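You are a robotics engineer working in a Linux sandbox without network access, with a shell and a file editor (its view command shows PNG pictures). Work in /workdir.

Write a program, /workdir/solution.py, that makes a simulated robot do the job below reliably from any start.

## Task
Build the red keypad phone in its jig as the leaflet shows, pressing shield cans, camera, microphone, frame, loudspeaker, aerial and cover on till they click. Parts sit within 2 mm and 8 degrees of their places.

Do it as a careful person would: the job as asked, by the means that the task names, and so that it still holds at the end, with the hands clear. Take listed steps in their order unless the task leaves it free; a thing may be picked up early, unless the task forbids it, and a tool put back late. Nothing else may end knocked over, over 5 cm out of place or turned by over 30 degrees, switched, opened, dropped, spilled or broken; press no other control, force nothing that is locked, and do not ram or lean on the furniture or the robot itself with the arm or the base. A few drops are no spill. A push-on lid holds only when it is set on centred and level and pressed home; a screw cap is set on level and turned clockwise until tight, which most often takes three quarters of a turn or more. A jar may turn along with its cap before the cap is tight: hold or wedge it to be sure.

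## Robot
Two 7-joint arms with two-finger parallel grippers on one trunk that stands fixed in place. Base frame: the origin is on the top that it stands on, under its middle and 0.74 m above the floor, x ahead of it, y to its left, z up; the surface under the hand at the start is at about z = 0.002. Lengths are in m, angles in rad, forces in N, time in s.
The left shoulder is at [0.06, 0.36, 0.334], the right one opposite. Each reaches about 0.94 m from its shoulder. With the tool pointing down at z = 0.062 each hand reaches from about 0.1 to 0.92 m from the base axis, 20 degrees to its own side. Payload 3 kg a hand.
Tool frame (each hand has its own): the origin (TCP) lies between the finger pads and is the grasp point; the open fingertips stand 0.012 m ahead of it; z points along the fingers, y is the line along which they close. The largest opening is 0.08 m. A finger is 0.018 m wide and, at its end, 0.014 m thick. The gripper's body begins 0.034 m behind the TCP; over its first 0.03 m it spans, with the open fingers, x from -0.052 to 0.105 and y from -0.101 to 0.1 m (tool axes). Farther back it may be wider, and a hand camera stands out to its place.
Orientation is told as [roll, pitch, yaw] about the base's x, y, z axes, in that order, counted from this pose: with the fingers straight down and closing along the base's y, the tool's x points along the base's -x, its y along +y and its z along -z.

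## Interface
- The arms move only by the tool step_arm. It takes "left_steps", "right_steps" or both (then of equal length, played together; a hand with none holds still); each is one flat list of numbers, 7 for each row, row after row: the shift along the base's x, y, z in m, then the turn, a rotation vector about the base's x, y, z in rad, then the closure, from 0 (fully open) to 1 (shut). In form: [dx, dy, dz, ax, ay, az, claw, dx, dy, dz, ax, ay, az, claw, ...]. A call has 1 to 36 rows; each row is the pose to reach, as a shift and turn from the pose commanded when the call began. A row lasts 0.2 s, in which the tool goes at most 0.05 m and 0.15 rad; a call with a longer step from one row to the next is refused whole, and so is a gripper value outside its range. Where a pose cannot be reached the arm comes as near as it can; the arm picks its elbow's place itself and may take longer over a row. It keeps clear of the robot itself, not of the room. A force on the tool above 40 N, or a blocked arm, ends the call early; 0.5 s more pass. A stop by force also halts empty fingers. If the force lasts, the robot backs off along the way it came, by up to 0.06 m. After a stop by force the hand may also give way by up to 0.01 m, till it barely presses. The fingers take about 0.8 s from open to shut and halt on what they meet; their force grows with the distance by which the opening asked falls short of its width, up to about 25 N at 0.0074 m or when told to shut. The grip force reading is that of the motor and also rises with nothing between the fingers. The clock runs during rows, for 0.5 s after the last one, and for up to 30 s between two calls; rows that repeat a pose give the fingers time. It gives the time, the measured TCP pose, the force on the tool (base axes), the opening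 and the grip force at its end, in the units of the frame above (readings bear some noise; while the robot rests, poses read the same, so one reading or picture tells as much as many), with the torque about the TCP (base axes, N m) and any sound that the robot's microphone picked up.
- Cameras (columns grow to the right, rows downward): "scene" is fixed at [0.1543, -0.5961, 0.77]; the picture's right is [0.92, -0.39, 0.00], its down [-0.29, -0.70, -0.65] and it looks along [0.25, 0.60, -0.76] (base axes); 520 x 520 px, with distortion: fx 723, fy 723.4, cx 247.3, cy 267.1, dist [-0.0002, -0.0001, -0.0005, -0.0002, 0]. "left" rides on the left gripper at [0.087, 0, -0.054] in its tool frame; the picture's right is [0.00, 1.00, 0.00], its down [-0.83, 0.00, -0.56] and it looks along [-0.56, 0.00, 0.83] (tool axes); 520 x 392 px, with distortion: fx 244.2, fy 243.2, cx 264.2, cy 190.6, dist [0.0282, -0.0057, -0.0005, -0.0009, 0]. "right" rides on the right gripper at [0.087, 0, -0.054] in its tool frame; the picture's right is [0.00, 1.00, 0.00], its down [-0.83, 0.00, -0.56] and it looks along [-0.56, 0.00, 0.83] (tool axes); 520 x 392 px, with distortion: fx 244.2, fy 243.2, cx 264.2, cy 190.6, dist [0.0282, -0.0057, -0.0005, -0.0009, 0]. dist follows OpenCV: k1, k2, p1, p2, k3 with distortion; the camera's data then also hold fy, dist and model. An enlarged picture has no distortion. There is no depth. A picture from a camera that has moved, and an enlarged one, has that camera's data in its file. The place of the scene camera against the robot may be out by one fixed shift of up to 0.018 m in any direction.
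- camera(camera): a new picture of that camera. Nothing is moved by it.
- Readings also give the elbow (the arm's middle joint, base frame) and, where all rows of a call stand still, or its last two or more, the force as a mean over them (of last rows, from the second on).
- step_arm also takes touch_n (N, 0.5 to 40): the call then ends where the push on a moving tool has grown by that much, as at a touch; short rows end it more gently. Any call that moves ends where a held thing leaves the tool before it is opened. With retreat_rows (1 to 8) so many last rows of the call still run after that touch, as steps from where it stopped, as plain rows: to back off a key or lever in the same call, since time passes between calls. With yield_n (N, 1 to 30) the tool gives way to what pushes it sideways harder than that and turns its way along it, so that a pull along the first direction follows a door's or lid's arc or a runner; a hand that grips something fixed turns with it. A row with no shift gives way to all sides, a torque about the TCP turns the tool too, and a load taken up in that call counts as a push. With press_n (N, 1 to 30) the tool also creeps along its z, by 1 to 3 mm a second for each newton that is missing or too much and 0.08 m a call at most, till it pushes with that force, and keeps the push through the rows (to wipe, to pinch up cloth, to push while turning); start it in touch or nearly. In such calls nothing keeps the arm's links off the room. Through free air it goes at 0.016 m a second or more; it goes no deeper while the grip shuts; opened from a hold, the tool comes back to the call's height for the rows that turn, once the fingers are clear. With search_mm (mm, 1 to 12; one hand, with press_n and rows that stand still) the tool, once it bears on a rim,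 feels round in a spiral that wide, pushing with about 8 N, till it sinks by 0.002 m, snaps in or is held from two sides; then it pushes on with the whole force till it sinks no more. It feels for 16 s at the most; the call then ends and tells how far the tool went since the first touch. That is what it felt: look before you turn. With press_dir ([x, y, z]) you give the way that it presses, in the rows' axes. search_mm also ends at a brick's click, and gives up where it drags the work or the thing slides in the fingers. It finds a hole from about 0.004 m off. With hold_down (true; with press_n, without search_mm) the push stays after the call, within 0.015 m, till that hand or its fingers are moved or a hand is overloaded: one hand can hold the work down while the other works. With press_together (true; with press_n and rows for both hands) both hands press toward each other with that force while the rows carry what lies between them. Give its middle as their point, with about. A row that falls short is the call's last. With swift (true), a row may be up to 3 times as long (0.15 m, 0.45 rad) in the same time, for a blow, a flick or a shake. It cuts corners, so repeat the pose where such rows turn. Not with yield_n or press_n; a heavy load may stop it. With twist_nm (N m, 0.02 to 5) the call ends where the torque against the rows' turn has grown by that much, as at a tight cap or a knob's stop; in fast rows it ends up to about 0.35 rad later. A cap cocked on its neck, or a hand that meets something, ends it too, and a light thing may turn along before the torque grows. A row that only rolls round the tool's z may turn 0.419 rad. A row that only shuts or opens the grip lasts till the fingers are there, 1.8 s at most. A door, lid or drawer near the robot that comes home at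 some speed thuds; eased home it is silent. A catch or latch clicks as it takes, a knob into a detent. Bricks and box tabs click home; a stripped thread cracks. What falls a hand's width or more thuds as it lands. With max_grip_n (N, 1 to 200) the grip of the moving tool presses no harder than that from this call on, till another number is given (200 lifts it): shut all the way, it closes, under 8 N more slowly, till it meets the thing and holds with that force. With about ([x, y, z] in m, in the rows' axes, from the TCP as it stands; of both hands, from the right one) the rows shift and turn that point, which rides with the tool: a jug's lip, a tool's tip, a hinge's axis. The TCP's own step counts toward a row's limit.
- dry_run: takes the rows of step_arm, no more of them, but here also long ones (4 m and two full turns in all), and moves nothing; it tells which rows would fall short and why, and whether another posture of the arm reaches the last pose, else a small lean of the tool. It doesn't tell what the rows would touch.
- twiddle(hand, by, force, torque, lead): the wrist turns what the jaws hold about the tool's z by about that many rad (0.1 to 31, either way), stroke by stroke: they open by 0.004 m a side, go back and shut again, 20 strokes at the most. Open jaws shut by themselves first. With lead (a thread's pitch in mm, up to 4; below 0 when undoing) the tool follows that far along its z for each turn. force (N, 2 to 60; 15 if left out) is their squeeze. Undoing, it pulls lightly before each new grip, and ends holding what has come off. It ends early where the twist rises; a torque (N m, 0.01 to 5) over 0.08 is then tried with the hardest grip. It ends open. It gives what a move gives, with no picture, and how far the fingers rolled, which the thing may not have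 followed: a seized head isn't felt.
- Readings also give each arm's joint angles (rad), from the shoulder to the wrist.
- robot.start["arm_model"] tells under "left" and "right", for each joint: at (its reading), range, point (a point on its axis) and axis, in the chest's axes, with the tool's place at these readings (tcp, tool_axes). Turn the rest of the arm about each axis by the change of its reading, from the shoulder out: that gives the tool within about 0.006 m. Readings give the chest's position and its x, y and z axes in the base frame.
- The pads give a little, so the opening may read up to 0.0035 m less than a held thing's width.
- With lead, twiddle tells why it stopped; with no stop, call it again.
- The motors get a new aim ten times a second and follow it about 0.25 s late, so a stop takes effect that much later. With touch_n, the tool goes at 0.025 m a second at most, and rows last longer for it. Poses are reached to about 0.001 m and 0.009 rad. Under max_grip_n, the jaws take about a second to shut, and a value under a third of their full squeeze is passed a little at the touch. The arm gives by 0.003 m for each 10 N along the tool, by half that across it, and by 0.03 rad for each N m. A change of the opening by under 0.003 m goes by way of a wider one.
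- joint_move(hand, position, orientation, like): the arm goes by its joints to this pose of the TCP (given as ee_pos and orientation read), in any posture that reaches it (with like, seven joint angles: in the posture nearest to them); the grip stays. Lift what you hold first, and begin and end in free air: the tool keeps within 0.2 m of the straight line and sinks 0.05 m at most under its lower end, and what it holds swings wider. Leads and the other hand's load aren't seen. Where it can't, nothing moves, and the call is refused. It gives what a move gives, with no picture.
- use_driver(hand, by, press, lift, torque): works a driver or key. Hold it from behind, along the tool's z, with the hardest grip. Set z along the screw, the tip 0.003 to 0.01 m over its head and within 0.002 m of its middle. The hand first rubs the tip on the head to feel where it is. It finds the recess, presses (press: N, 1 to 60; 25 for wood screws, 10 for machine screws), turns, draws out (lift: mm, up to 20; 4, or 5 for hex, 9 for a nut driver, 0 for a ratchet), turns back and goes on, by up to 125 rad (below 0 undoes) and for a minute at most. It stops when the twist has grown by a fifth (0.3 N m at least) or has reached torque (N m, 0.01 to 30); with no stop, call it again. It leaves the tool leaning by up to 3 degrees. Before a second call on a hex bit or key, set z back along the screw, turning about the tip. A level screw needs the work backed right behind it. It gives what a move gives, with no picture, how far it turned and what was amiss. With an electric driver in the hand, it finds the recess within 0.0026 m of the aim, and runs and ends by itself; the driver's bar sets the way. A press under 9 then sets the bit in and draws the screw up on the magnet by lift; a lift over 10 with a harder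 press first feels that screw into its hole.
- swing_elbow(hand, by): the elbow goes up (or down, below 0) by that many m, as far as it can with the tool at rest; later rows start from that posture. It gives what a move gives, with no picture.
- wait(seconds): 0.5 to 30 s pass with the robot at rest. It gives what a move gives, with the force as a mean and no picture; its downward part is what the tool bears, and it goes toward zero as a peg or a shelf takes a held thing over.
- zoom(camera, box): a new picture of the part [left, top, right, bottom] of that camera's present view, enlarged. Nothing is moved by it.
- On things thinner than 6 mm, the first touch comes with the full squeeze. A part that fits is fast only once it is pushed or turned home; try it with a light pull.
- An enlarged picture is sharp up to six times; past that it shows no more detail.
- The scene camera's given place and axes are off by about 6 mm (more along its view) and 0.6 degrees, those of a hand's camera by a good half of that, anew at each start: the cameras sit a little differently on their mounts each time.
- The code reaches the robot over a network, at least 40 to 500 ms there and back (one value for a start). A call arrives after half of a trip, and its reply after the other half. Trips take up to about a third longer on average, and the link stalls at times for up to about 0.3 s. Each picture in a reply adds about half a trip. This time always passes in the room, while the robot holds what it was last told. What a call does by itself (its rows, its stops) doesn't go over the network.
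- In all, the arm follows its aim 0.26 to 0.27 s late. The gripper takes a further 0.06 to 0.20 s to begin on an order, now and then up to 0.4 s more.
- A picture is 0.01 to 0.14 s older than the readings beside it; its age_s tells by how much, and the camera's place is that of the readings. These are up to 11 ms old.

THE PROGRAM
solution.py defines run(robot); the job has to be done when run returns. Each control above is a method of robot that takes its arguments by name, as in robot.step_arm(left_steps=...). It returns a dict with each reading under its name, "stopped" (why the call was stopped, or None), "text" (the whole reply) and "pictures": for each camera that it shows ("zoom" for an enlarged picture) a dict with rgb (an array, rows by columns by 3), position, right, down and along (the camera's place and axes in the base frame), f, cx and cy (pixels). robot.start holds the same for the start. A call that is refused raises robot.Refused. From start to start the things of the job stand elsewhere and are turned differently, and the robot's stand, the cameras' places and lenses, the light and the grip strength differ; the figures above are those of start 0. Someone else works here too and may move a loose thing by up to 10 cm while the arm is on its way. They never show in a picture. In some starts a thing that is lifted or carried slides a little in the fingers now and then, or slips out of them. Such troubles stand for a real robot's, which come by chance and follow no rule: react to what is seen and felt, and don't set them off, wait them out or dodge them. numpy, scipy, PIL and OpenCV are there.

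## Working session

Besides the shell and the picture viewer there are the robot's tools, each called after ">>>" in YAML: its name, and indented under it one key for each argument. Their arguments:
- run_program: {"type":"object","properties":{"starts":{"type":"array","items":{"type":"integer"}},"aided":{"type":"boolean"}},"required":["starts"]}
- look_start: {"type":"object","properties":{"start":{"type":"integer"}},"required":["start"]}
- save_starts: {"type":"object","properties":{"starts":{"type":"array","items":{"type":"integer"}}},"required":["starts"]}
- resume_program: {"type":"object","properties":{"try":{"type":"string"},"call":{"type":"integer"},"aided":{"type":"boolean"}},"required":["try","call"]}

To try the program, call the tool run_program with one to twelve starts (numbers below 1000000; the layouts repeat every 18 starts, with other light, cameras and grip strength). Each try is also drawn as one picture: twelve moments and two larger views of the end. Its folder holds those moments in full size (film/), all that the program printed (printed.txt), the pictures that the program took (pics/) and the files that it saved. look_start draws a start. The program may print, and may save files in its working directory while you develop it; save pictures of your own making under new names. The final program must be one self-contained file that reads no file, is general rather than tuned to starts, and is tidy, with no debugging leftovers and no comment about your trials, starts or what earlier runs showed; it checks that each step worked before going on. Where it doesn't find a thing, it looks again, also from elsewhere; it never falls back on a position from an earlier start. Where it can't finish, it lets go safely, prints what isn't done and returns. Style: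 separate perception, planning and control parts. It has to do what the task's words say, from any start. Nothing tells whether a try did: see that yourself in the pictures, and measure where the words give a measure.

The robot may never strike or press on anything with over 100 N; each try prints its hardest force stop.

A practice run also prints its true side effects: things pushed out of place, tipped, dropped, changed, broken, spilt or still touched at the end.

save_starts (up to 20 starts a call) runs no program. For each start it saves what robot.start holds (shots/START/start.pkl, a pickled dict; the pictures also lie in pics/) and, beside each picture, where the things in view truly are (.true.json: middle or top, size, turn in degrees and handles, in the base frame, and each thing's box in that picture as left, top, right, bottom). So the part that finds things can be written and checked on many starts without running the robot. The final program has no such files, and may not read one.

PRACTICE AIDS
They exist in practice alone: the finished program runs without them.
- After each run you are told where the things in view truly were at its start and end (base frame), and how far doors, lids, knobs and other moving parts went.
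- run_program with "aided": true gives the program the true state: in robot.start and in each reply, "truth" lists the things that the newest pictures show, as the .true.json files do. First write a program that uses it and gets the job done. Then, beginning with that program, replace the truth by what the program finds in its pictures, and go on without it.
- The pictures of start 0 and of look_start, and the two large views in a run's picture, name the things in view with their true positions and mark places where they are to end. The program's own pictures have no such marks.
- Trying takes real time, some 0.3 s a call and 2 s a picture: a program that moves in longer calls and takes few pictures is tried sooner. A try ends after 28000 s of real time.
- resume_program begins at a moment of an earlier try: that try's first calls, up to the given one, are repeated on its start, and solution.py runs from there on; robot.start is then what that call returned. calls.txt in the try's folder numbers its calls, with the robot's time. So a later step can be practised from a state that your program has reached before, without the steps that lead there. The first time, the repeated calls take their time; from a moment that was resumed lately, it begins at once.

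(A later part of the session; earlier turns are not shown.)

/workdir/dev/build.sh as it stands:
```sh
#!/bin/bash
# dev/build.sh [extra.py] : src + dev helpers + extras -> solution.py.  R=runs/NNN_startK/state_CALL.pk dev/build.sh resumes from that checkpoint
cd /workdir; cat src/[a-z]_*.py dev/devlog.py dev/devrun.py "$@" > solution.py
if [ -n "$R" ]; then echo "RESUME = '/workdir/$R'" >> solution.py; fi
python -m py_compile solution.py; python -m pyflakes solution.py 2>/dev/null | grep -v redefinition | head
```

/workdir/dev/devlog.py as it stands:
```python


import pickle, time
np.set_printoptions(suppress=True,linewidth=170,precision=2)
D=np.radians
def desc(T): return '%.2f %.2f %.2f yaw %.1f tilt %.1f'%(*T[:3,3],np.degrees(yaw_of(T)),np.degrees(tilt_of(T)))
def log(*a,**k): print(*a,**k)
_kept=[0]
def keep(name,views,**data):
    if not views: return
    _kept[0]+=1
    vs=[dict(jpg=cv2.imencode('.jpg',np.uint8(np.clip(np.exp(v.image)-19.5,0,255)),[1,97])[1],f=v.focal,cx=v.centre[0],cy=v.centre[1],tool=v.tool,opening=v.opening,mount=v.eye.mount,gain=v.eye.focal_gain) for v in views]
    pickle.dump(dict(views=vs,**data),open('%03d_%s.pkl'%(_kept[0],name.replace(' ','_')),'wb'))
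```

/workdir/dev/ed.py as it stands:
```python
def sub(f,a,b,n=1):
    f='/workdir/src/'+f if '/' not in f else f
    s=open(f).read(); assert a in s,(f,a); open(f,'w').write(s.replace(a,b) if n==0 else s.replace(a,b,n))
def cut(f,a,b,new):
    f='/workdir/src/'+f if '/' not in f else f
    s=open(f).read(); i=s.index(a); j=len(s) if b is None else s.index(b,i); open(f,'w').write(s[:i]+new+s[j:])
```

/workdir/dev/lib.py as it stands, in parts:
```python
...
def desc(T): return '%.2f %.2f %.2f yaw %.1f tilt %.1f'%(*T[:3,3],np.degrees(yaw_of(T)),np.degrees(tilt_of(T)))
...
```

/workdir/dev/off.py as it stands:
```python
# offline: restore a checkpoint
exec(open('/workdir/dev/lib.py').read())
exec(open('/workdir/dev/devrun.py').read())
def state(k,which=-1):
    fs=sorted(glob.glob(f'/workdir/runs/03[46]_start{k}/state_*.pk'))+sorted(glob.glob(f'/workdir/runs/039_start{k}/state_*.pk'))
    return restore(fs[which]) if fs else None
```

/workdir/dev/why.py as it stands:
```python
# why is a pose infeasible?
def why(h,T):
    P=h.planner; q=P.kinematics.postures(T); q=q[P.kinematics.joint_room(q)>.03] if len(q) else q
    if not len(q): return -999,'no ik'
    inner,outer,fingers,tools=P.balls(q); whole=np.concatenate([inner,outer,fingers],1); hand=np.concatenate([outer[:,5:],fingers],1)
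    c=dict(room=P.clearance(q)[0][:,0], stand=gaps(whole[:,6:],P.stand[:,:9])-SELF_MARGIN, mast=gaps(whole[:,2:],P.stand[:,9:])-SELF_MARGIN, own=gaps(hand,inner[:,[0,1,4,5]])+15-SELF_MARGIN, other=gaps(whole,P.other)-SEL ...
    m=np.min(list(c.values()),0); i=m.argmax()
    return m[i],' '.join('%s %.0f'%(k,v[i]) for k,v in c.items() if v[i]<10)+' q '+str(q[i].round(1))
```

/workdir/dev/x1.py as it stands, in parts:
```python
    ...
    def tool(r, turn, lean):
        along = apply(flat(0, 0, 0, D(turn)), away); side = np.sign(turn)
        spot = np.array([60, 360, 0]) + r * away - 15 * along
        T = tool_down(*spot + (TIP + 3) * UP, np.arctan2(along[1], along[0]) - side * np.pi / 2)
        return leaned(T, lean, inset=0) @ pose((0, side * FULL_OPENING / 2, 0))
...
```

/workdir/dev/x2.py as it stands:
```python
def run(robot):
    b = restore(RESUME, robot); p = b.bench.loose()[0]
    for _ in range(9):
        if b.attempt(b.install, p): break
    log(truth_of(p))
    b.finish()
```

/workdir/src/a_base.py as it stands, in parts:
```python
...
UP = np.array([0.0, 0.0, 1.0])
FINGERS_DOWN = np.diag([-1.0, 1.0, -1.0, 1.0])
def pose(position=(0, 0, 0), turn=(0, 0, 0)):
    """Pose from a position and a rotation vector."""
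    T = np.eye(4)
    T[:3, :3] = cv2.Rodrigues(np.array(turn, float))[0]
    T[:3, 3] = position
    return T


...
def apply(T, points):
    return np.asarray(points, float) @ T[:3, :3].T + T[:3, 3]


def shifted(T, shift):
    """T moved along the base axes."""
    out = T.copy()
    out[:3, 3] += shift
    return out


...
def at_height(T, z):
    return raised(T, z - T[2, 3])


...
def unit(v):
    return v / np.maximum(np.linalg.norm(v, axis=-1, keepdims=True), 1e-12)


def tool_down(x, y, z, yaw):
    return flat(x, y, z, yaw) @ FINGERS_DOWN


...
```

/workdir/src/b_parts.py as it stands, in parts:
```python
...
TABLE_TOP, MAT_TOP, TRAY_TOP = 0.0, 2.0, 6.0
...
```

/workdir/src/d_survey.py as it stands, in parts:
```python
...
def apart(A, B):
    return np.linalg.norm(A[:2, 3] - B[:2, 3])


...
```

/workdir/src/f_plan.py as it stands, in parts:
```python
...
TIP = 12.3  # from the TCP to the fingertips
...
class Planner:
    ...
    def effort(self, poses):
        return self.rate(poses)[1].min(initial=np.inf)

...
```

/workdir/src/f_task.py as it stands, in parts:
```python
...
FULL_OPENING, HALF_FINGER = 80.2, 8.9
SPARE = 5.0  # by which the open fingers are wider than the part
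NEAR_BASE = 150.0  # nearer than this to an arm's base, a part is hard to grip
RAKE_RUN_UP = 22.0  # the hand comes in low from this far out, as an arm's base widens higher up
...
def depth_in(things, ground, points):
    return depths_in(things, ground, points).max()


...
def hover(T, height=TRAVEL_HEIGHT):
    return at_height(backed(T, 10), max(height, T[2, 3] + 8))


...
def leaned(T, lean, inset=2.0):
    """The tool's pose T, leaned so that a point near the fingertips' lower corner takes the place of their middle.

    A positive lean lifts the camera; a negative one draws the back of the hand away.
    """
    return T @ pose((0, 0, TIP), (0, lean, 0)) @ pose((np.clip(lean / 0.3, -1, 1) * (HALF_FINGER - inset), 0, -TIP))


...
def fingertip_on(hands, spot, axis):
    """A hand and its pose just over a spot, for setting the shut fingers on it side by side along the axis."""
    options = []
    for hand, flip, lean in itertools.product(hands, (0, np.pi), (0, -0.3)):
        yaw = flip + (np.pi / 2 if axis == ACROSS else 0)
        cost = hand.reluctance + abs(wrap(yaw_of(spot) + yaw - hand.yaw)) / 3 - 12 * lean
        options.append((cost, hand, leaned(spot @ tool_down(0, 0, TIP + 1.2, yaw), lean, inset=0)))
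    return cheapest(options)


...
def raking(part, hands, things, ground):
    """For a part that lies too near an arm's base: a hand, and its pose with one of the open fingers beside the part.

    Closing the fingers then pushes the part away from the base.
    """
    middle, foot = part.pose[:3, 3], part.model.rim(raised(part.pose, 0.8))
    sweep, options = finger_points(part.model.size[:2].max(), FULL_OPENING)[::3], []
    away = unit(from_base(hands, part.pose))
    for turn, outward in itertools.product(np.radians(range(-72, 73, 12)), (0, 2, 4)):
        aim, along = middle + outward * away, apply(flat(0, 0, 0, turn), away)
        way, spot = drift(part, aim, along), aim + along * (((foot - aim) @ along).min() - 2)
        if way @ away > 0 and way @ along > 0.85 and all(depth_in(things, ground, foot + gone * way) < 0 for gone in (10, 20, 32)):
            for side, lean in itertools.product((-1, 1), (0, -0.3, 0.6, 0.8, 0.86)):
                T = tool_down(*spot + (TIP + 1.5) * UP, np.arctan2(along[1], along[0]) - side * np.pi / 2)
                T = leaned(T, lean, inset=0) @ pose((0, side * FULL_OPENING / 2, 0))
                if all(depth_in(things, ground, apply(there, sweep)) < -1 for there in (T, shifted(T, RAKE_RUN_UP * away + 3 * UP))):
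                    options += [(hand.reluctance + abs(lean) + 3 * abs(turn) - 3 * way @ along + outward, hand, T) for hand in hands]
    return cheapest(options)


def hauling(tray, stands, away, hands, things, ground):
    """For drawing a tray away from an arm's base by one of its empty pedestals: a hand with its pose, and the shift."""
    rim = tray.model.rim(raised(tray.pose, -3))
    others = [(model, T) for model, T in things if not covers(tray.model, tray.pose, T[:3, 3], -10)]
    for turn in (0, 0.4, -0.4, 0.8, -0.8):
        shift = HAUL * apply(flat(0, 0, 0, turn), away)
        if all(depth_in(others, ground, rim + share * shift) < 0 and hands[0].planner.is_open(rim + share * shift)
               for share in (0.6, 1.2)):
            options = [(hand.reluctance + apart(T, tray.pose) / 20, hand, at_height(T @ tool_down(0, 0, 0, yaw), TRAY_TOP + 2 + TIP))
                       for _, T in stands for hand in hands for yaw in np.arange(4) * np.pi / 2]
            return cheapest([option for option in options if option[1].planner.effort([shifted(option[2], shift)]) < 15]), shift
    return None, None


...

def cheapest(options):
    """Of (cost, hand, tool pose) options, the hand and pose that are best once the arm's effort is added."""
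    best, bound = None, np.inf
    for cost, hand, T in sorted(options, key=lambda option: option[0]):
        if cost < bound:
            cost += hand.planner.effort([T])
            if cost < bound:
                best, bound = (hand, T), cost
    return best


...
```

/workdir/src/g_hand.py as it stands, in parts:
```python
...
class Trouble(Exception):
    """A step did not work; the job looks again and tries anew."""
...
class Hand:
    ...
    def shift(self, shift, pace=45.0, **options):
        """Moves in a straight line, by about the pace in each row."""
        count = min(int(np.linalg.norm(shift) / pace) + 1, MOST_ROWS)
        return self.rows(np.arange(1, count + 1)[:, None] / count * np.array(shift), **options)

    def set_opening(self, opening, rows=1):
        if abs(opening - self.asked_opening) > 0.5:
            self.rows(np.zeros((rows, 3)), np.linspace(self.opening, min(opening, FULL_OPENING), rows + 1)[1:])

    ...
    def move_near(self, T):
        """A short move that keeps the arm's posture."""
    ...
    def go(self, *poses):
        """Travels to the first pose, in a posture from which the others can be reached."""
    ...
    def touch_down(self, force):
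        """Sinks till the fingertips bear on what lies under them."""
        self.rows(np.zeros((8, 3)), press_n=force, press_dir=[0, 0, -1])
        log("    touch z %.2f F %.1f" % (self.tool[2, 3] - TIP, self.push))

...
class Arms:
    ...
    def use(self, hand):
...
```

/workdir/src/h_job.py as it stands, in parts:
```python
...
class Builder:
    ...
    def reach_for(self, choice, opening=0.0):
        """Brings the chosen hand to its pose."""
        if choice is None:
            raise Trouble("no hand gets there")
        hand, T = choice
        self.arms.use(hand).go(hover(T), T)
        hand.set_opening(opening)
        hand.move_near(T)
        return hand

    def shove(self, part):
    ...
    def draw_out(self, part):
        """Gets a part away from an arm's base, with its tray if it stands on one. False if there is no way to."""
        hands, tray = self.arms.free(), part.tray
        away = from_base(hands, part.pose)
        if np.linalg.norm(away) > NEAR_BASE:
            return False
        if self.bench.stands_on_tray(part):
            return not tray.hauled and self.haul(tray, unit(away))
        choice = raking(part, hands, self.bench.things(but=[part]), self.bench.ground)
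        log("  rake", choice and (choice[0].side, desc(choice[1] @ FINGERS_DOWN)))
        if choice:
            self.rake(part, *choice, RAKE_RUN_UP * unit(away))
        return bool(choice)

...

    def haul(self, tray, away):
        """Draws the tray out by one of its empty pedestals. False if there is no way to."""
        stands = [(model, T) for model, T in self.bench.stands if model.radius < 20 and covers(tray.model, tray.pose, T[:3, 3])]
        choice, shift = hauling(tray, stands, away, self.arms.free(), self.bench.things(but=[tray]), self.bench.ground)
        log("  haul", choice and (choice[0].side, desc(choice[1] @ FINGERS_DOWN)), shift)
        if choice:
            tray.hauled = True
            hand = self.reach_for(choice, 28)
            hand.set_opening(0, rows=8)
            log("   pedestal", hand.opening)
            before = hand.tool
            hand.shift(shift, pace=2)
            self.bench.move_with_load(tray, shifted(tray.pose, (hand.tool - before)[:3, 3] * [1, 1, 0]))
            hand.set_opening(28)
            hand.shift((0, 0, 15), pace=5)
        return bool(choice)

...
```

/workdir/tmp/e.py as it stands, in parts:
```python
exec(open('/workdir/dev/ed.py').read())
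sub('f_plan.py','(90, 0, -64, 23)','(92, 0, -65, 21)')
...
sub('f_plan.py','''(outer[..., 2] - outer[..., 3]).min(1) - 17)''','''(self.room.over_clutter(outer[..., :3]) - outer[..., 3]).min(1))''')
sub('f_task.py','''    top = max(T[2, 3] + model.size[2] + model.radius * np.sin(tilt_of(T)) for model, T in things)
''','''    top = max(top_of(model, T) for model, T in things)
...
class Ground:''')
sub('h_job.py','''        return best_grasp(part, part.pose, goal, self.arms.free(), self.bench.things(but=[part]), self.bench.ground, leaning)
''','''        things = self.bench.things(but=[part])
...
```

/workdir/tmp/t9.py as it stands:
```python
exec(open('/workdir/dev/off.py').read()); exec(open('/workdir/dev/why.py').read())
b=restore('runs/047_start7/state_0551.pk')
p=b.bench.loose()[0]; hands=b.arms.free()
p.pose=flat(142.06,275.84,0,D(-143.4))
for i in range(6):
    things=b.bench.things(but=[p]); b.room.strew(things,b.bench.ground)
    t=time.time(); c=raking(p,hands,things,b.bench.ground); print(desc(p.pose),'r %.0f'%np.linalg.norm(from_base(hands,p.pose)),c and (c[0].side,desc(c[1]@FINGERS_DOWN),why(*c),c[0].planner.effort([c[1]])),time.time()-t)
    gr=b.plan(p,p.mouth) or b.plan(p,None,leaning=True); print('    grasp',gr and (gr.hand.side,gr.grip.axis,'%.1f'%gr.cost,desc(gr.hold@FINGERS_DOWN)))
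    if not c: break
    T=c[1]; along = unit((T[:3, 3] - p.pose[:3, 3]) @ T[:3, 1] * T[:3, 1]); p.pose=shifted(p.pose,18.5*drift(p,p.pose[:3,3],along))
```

```bash
cd /workdir && cat > tmp/e1.py <<'E'
exec(open('dev/ed.py').read())
sub('f_task.py','''def cheapest(options):
    """Of (cost, hand, tool pose) options, the hand and pose that are best once the arm's effort is added."""
    best, bound = None, np.inf
    for cost, hand, T in sorted(options, key=lambda option: option[0]):
        if cost < bound:
            cost += hand.planner.effort([T])
            if cost < bound:
                best, bound = (hand, T), cost
    return best
''','''def cheapest(options):
    """Of (cost, hand, tool poses...) options, the hand and poses that are best once the arm's effort is added."""
    best, bound = None, np.inf
    for cost, hand, *poses in sorted(options, key=lambda option: option[0]):
        if cost < bound:
            cost += hand.planner.effort(poses)
            if cost < bound:
                best, bound = (hand, *poses), cost
    return best
''')
sub('f_task.py','''        options.append((cost, hand, leaned(spot @ tool_down(0, 0, TIP + 1.2, yaw), lean, inset=0)))
''','''        T = leaned(spot @ tool_down(0, 0, TIP + 1.2, yaw), lean, inset=0)
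        options.append((cost, hand, hover(T), T))
''')
sub('f_task.py','"""A hand and its pose just over a spot, for','"""A hand and its way to just over a spot, for')
sub('f_task.py','''                if all(depth_in(things, ground, apply(there, sweep)) < -1 for there in (T, shifted(T, RAKE_RUN_UP * away + 3 * UP))):
                    options += [(hand.reluctance + abs(lean) + 3 * abs(turn) - 3 * way @ along + outward, hand, T) for hand in hands]
''','''                outside = shifted(T, RAKE_RUN_UP * away + 3 * UP)
                if all(depth_in(things, ground, apply(there, sweep)) < -1 for there in (T, outside)):
                    cost = abs(lean) + 3 * abs(turn) - 3 * way @ along + outward
                    options += [(cost + hand.reluctance, hand, hover(outside), outside, T) for hand in hands]
''')
sub('f_task.py','a hand, and its pose with one of the open fingers beside the part.','a hand, and its way to set one of the open fingers beside the part.')
sub('f_task.py','''            options = [(hand.reluctance + apart(T, tray.pose) / 20, hand, at_height(T @ tool_down(0, 0, 0, yaw), TRAY_TOP + 2 + TIP))
                       for _, T in stands for hand in hands for yaw in np.arange(4) * np.pi / 2]
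            return cheapest([option for option in options if option[1].planner.effort([shifted(option[2], shift)]) < 15]), shift
''','''            grips = [at_height(T @ tool_down(0, 0, 0, yaw), TRAY_TOP + 2 + TIP) for _, T in stands for yaw in np.arange(4) * np.pi / 2]
            return cheapest([(hand.reluctance + apart(T, tray.pose) / 20, hand, hover(T), T) for T in grips for hand in hands
                             if hand.planner.effort([shifted(T, shift)]) < 15]), shift
''')
sub('f_task.py','a hand with its pose, and the shift.','a hand with its way there, and the shift.')
sub('h_job.py','''        """Brings the chosen hand to its pose."""
        if choice is None:
            raise Trouble("no hand gets there")
        hand, T = choice
        self.arms.use(hand).go(hover(T), T)
        hand.set_opening(opening)
        hand.move_near(T)
        return hand
''','''        """Brings the chosen hand along its way."""
        if choice is None:
            raise Trouble("no hand gets there")
        hand, *poses = choice
        self.arms.use(hand).go(*poses)
        hand.set_opening(opening)
        for T in poses[1:]:
            hand.move_near(T)
        return hand
''')
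cut('h_job.py','        log("  rake", choice','    def haul(','''        log("  rake", choice and (choice[0].side, desc(choice[-1] @ FINGERS_DOWN)))
        if choice:
            self.rake(part, choice)
        return bool(choice)

    def rake(self, part, choice):
        """Sets one open finger down beside the part, and pushes it by closing the fingers."""
        hand, _, outside, T = choice
        along = unit((T[:3, 3] - part.pose[:3, 3]) @ T[:3, 1] * T[:3, 1])
        try:
            self.reach_for(choice, FULL_OPENING).touch_down(1)
            hand.set_opening(2 * part.model.radius + 6, rows=16)
            hand.set_opening(2 * part.model.radius + 14)
            part.pose = shifted(part.pose, (FULL_OPENING / 2 - part.model.radius - 6) * along)
        finally:
            if hand.tool[2, 3] < outside[2, 3] + 1:
                hand.shift((0, 0, 5), pace=3)
                hand.shift((outside - T)[:3, 3], pace=6)

''')
sub('h_job.py','desc(choice[1] @ FINGERS_DOWN)), shift)','desc(choice[-1] @ FINGERS_DOWN)), shift)')
E
python tmp/e1.py; sed -i 's/desc(c\[1\]@FINGERS_DOWN),why(\*c),c\[0\].planner.effort(\[c\[1\]\])/desc(c[-1]@FINGERS_DOWN),why(c[0],c[-1]),c[0].planner.effort(c[1:])/; s/T=c\[1\]/T=c[-1]/; s/18.5\*drift(p,p.pose\[:3,3\],along)/18.5*along/' tmp/t9.py; python tmp/t9.py
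```

```text
142.06 275.84 0.00 yaw -143.4 tilt 0.0 r 118 ('left', '146.17 252.21 16.45 yaw -3.6 tilt 45.8', (np.float64(0.7206574965520502), 'room 5 stand 1 q [ 0.5  0.3  0.1  3.   0.6  0.7 -0.1]'), np.float64(6.129229609139076)) 2.7138335704803467
    grasp None
140.89 257.38 0.00 yaw -143.4 tilt 0.0 r 131 None 2.4688916206359863
    grasp ('left', 0, '19.5', '0.00 11.14 15.14 yaw 90.0 tilt 48.0')
```

```bash
cd /workdir && cat > tmp/e1.py <<'E'
exec(open('dev/ed.py').read())
sub('f_task.py','''        if way @ away > 0 and way @ along > 0.85 and all(depth_in(things, ground, foot + gone * way) < 0 for gone in (10, 20, 32)):
''','''        if way @ away > 0 and all(depth_in(things, ground, foot + gone * unit(way + along)) < 0 for gone in (10, 20, 32)):
''')
E
python tmp/e1.py; python tmp/t9.py; sed -i 's/p.pose=flat(142.06,275.84,0,D(-143.4))/p.pose=flat(138.3,254.3,0,D(-147.5))/' tmp/t9.py;  python tmp/t9.py
```

```text
142.06 275.84 0.00 yaw -143.4 tilt 0.0 r 118 ('left', '146.17 252.21 16.45 yaw -3.6 tilt 45.8', (np.float64(0.7206574965520502), 'room 5 stand 1 q [ 0.5  0.3  0.1  3.   0.6  0.7 -0.1]'), np.float64(6.129229609139076)) 3.027374505996704
    grasp None
140.89 257.38 0.00 yaw -143.4 tilt 0.0 r 131 ('left', '139.60 234.12 16.45 yaw -9.6 tilt 45.8', (np.float64(6.709546694980105), 'room 7 q [ 1.8 -1.5 -2.2  2.8 -1.3  1.5  1.3]'), np.float64(3.611099702110983)) 3.2894248962402344
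    grasp ('left', 0, '19.5', '0.00 11.14 15.14 yaw 90.0 tilt 48.0')
137.79 239.14 0.00 yaw -143.4 tilt 0.0 r 144 ('left', '134.29 216.14 16.45 yaw -15.1 tilt 45.8', (np.float64(6.7194500708963965), 'room 7 q [-0.7 -1.3  2.   2.8  1.4  1.8 -0.6]'), np.float64(2.4536489415766765)) 3.7644476890563965
    grasp ('left', 0, '16.6', '0.00 4.52 15.14 yaw 90.0 tilt 48.0')
132.96 221.28 0.00 yaw -143.4 tilt 0.0 r 157 ('left', '127.42 198.58 16.45 yaw -20.2 tilt 45.8', (np.float64(6.7203032221556676), 'room 7 q [-0.6 -1.4  2.   2.8  1.5  2.  -0.6]'), np.float64(1.9169718385858394)) 4.864976644515991
    grasp ('left', 0, '17.1', '0.00 -5.00 12.80 yaw 90.0 tilt 0.0')
126.59 203.91 0.00 yaw -143.4 tilt 0.0 r 170 ('left', '124.02 180.80 16.45 yaw -12.8 tilt 45.8', (np.float64(6.711335312181745), 'room 7 q [-0.9 -0.8  2.1  2.8  1.2  1.3 -0.4]'), np.float64(2.0342249720871965)) 4.020565748214722
    grasp ('left', 0, '11.5', '0.00 -5.00 12.80 yaw 90.0 tilt 0.0')
122.48 185.87 0.00 yaw -143.4 tilt 0.0 r 185 ('left', '131.14 161.84 13.80 yaw 19.8 tilt 0.0', (np.float64(11.08590968165774), ' q [ 1.   0.3 -0.   2.8 -2.5 -0.  -2.5]'), np.float64(3.670551815288582)) 4.321698188781738
    grasp ('left', 0, '9.1', '0.00 -5.00 12.80 yaw 90.0 tilt 0.0')
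138.30 254.30 0.00 yaw -147.5 tilt 0.0 r 132 ('left', '136.30 231.04 16.45 yaw -11.4 tilt 45.8', (np.float64(6.709522544419929), 'room 7 q [ 1.8 -1.5 -2.2  2.8 -1.3  1.5  1.3]'), np.float64(3.468888036237523)) 3.532602071762085
    grasp ('left', 0, '19.2', '0.00 11.14 15.14 yaw 90.0 tilt 48.0')
134.65 236.16 0.00 yaw -147.5 tilt 0.0 r 145 ('left', '130.48 213.28 16.45 yaw -16.8 tilt 45.8', (np.float64(6.719511823020671), 'room 7 q [-0.7 -1.3  2.   2.8  1.4  1.8 -0.6]'), np.float64(2.3479928358470366)) 3.870927333831787
    grasp ('left', 0, '16.5', '0.00 4.52 15.14 yaw 90.0 tilt 48.0')
129.30 218.45 0.00 yaw -147.5 tilt 0.0 r 158 ('left', '123.13 195.98 16.45 yaw -21.8 tilt 45.8', (np.float64(6.720335440033423), 'room 7 q [-0.5 -1.4  2.   2.8  1.5  2.  -0.6]'), np.float64(1.9068865790855687)) 4.844521760940552
    grasp ('left', 0, '16.7', '0.00 -5.00 12.80 yaw 90.0 tilt 0.0')
122.42 201.28 0.00 yaw -147.5 tilt 0.0 r 171 ('left', '124.04 177.57 16.45 yaw -2.4 tilt 45.8', (np.float64(6.71178743675744), 'room 7 q [-1.  -0.8  2.1  2.8  1.3  1.4 -0.3]'), np.float64(2.305508550439904)) 4.599363565444946
    grasp ('left', 0, '11.4', '0.00 -5.00 12.80 yaw 90.0 tilt 0.0')
121.64 182.80 0.00 yaw -147.5 tilt 0.0 r 188 ('left', '130.23 158.21 13.80 yaw -160.7 tilt 0.0', (np.float64(14.195030843486904), ' q [ 1.   0.3 -0.1  2.8 -2.5 -0.   0.7]'), np.float64(3.2150185781916774)) 3.5175156593322754
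    grasp ('left', 0, '8.9', '0.00 0.00 12.80 yaw -90.0 tilt 0.0')
127.74 165.33 0.00 yaw -147.5 tilt 0.0 r 206 ('left', '136.33 140.74 13.80 yaw -160.7 tilt 0.0', (np.float64(32.63773473072297), ' q [ 1.1  0.4 -0.1  2.7 -2.5 -0.1  0.7]'), np.float64(2.1326828629789913)) 1.927454948425293
    grasp ('left', 0, '7.9', '0.00 0.00 12.80 yaw -90.0 tilt 0.0')
```

```bash
cd /workdir && sed -i 's/^NEAR_BASE = 150.0/NEAR_BASE = 162.0/' src/f_task.py && R=runs/047_start7/state_0551.pk dev/build.sh dev/x2.py
```

```text
(no output)
```

>>> resume_program:
  try: "047_start7"
  call: 551
  aided: true

```text
start 7: the program ran to its end; ended at 1008 s after 196 calls; force stops 0; side effects: none; picture: runs/053_start7/film.png
truly, at the start (base frame, m): front shell middle [0.423, 0.701, 0.006], turned 90.0 degrees; display middle [0.205, 0.594, 0.015], turned -120.0 degrees; earpiece middle [0.364, 0.31, 0.015], turned -100.0 degrees; circuit board middle [0.241, 0.668, 0.015], turned -114.0 degrees; vibration motor middle [0.303, 0.227, 0.015], turned -100.0 degrees; earphone jack middle [0.295, 0.184, 0.016], turned -100.0 degrees; torch module middle [0.272, 0.328, 0.016], turned -100.0 degrees; sim card middle [0.25, 0.204, 0.013], turned -100.0 degrees; phone battery middle [0.438, 0.218, 0.006], turned 12.0 degrees; large shield can middle [0.142, 0.276, 0.001], turned 36.0 degrees; small shield can middle [0.348, 0.217, 0.012], turned -100.0 degrees; phone camera middle [0.341, 0.176, 0.016], turned -100.0 degrees; microphone middle [0.319, 0.322, 0.014], turned -100.0 degrees; inner frame middle [0.382, 0.562, 0.005], turned 15.0 degrees; round loudspeaker middle [0.311, 0.276, 0.016], turned -100.0 degrees; aerial middle [0.261, 0.267, 0.015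], turned -100.0 degrees
truly, at the end (base frame, m): front shell middle [0.448, 0.454, 0.017], turned -88.0 degrees; keypad middle [0.273, 0.426, 0.016], turned -89.0 degrees; circuit board middle [0.316, 0.42, 0.019], turned -90.0 degrees; vibration motor middle [0.303, 0.227, 0.015], turned -100.0 degrees; earphone jack middle [0.295, 0.184, 0.016], turned -100.0 degrees; torch module middle [0.272, 0.328, 0.016], turned -100.0 degrees; sim card middle [0.25, 0.204, 0.013], turned -100.0 degrees; phone battery middle [0.438, 0.218, 0.006], turned 12.0 degrees; large shield can middle [0.345, 0.429, 0.019], turned 89.0 degrees; small shield can middle [0.345, 0.406, 0.02], turned -90.0 degrees; phone camera middle [0.341, 0.176, 0.016], turned -100.0 degrees; inner frame middle [0.382, 0.562, 0.005], turned 15.0 degrees; round loudspeaker middle [0.311, 0.276, 0.016], turned -100.0 degrees; aerial middle [0.261, 0.267, 0.015], turned -100.0 degrees; back cover middle [0.454, 0.362, 0.008], turned 0.0 degrees; focus bracket middle [0.36, -0.456, 0.025], turned -84.0 degrees
found 101.03 227.23 0.26 yaw -122.9 tilt 1.0 sup 0.73 like 0.99
  rake ('left', '95.68 202.66 16.27 yaw -19.0 tilt 49.3')
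    touch z 2.50 F 1.3
 -- try large shield can true [ 81 202   1] yaw 70.0 tilt 0 call 631 real 145
  plan large shield can 94.11 208.91 -0.00 yaw -122.4 tilt 0.0 aside ('left', 0, 'cost 19.6 open 30 turn 0', '0.00 3.58 15.33 yaw 90.0 tilt 44.0')
refused
refused
refused
refused
refused
refused
refused
refused
refused
refused
refused
refused
refused
refused
refused
refused
the left hand does not get there
 -- try large shield can true [ 81 202   1] yaw 70.0 tilt 0 call 640 real 162
  plan large shield can 94.11 208.91 -0.00 yaw -122.4 tilt 0.0 aside ('left', 0, 'cost 19.6 open 30 turn 0', '0.00 3.58 15.33 yaw 90.0 tilt 44.0')
refused
refused
refused
refused
refused
refused
refused
refused
   steep 0.00 ['0.77', '0.10', '0.08'] 13.22 -6.60 -0.00 yaw -167.9 tilt 0.0
the left hand does not get there
 -- try large shield can true [ 81 202   1] yaw 70.0 tilt 0 call 645 real 201
  plan large shield can 94.11 208.91 -0.00 yaw -122.4 tilt 0.0 aside ('left', 0, 'cost 19.6 open 30 turn 0', '0.00 3.58 15.33 yaw 90.0 tilt 44.0')
   steep 0.00 ['0.78', '0.10', '0.08'] 13.23 -6.60 -0.00 yaw -167.9 tilt 0.0
refused
refused
refused
refused
refused
refused
refused
refused
   found 81.48 201.30 0.01 yaw -110.1 tilt 0.5 sup 0.83 like 0.99
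  plan large shield can 81.45 201.41 -0.00 yaw -110.3 tilt 0.0 direct ('left', 1, 'cost 10.0 open 25 turn 0', '5.00 0.00 12.80 yaw 180.0 tilt 0.0')
   before grip [-0.08 -0.32  0.  ] sup 0.72 F 0.1
   held [-0.04  0.61  0.18] [-0.29 -0.1   0.75] sup 0.85 w 19.40
    low 2 floor 38
   held [-0.03 -0.06  0.01] [0.   0.14 0.17] sup 0.89 w 19.40
   release at [-0.    0.    1.95] F 0.2
   host circuit board 0.20 0.72 15.00 yaw -0.6 tilt 0.0
   host front shell 0.67 -0.12 10.00 yaw -0.7 tilt 0.0 sup 0.49 vis 0.34
   RESULT large shield can [0.07 0.55 1.19] [-1.15  0.9   0.21] misfit 0.61 1.56 sup 0.86 like 1.00
    press z 22.40 F -0.2
    press z 21.30 F 0.1
      heard snap at call 701 step_arm
    press z 20.40 F 0.8
   host circuit board 0.31 1.37 15.00 yaw -0.7 tilt 0.0
   host front shell 0.73 0.60 10.00 yaw -0.6 tilt 0.0 sup 0.50 vis 0.34
   RESULT large shield can [-0.04  0.21  0.09] [-1.01  1.26  0.07] misfit 0.24 0.51 sup 0.87 like 1.00
true [345 429  19] yaw 89.0 tilt 2
Not fitted: microphone, camera, inner frame, aerial, vibration motor, loudspeaker, SIM card, torch, earphone jack, battery, back cover
clock 1008.0
```

```bash
cd /workdir && grep -v "^refused" runs/053_start7/printed.txt | head -34; grep -h "joint_move" runs/053_start7/calls.txt | sort | uniq -c | sort -rn | head -3
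```

```text
 -- try large shield can None call 551 real 2
  plan large shield can 143.01 276.16 2.00 yaw -143.7 tilt 0.0 aside None
   steep 0.50 ['0.50', '0.04', '0.03'] 0.42 0.90 -0.00 yaw -179.9 tilt 0.0
   found 142.32 275.72 -0.01 yaw -143.5 tilt 0.2 sup 0.83 like 1.00
  rake ('left', '146.53 252.12 16.45 yaw -3.5 tilt 45.8')
    touch z 2.70 F 0.1
 -- try large shield can true [135 261   1] yaw 38.0 tilt 0 call 571 real 35
  plan large shield can 141.20 256.71 -0.00 yaw -143.4 tilt 0.0 aside ('left', 0, 'cost 21.9 open 30 turn 0', '0.00 11.14 15.14 yaw 90.0 tilt 48.0')
   steep 0.02 ['0.68', '0.09', '0.08'] 2.30 -7.16 -0.00 yaw -178.4 tilt 0.0
   found 135.11 261.08 0.07 yaw -142.0 tilt 0.7 sup 0.78 like 0.99
  rake ('left', '129.06 238.02 16.27 yaw -22.8 tilt 49.3')
    touch z 2.60 F 0.4
 -- try large shield can true [123 248   1] yaw 44.0 tilt 0 call 590 real 69
  plan large shield can 127.49 243.36 -0.00 yaw -141.7 tilt 0.0 aside ('left', 0, 'cost 21.1 open 30 turn 0', '-0.00 5.81 15.26 yaw -90.0 tilt 26.0')
   steep 0.03 ['0.83', '0.11', '0.10'] 0.19 -5.68 -0.00 yaw -174.4 tilt 0.0
   found 123.81 247.68 -0.10 yaw -136.2 tilt 0.2 sup 0.71 like 0.99
  rake ('left', '114.16 224.54 16.27 yaw -30.5 tilt 49.3')
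    touch z 2.60 F 0.7
 -- try large shield can true [101 227   1] yaw 57.0 tilt 0 call 613 real 111
  plan large shield can 113.76 230.79 -0.00 yaw -136.2 tilt 0.0 aside ('left', 0, 'cost 19.8 open 30 turn 0', '-0.00 -0.81 15.26 yaw -90.0 tilt 26.0')
   steep 0.00 ['0.74', '0.07', '0.04'] 11.77 -6.44 -0.00 yaw -166.1 tilt 0.0
   found 101.03 227.23 0.26 yaw -122.9 tilt 1.0 sup 0.73 like 0.99
  rake ('left', '95.68 202.66 16.27 yaw -19.0 tilt 49.3')
    touch z 2.50 F 1.3
 -- try large shield can true [ 81 202   1] yaw 70.0 tilt 0 call 631 real 145
  plan large shield can 94.11 208.91 -0.00 yaw -122.4 tilt 0.0 aside ('left', 0, 'cost 19.6 open 30 turn 0', '0.00 3.58 15.33 yaw 90.0 tilt 44.0')
the left hand does not get there
 -- try large shield can true [ 81 202   1] yaw 70.0 tilt 0 call 640 real 162
  plan large shield can 94.11 208.91 -0.00 yaw -122.4 tilt 0.0 aside ('left', 0, 'cost 19.6 open 30 turn 0', '0.00 3.58 15.33 yaw 90.0 tilt 44.0')
   steep 0.00 ['0.77', '0.10', '0.08'] 13.22 -6.60 -0.00 yaw -167.9 tilt 0.0
the left hand does not get there
 -- try large shield can true [ 81 202   1] yaw 70.0 tilt 0 call 645 real 201
  plan large shield can 94.11 208.91 -0.00 yaw -122.4 tilt 0.0 aside ('left', 0, 'cost 19.6 open 30 turn 0', '0.00 3.58 15.33 yaw 90.0 tilt 44.0')
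   steep 0.00 ['0.78', '0.10', '0.08'] 13.23 -6.60 -0.00 yaw -167.9 tilt 0.0
      1 99 141.3 s joint_move
      1 98 140.0 s joint_move
      1 97 138.5 s joint_move
```

```bash
cd /workdir && dev/build.sh
```

```text
(no output)
```

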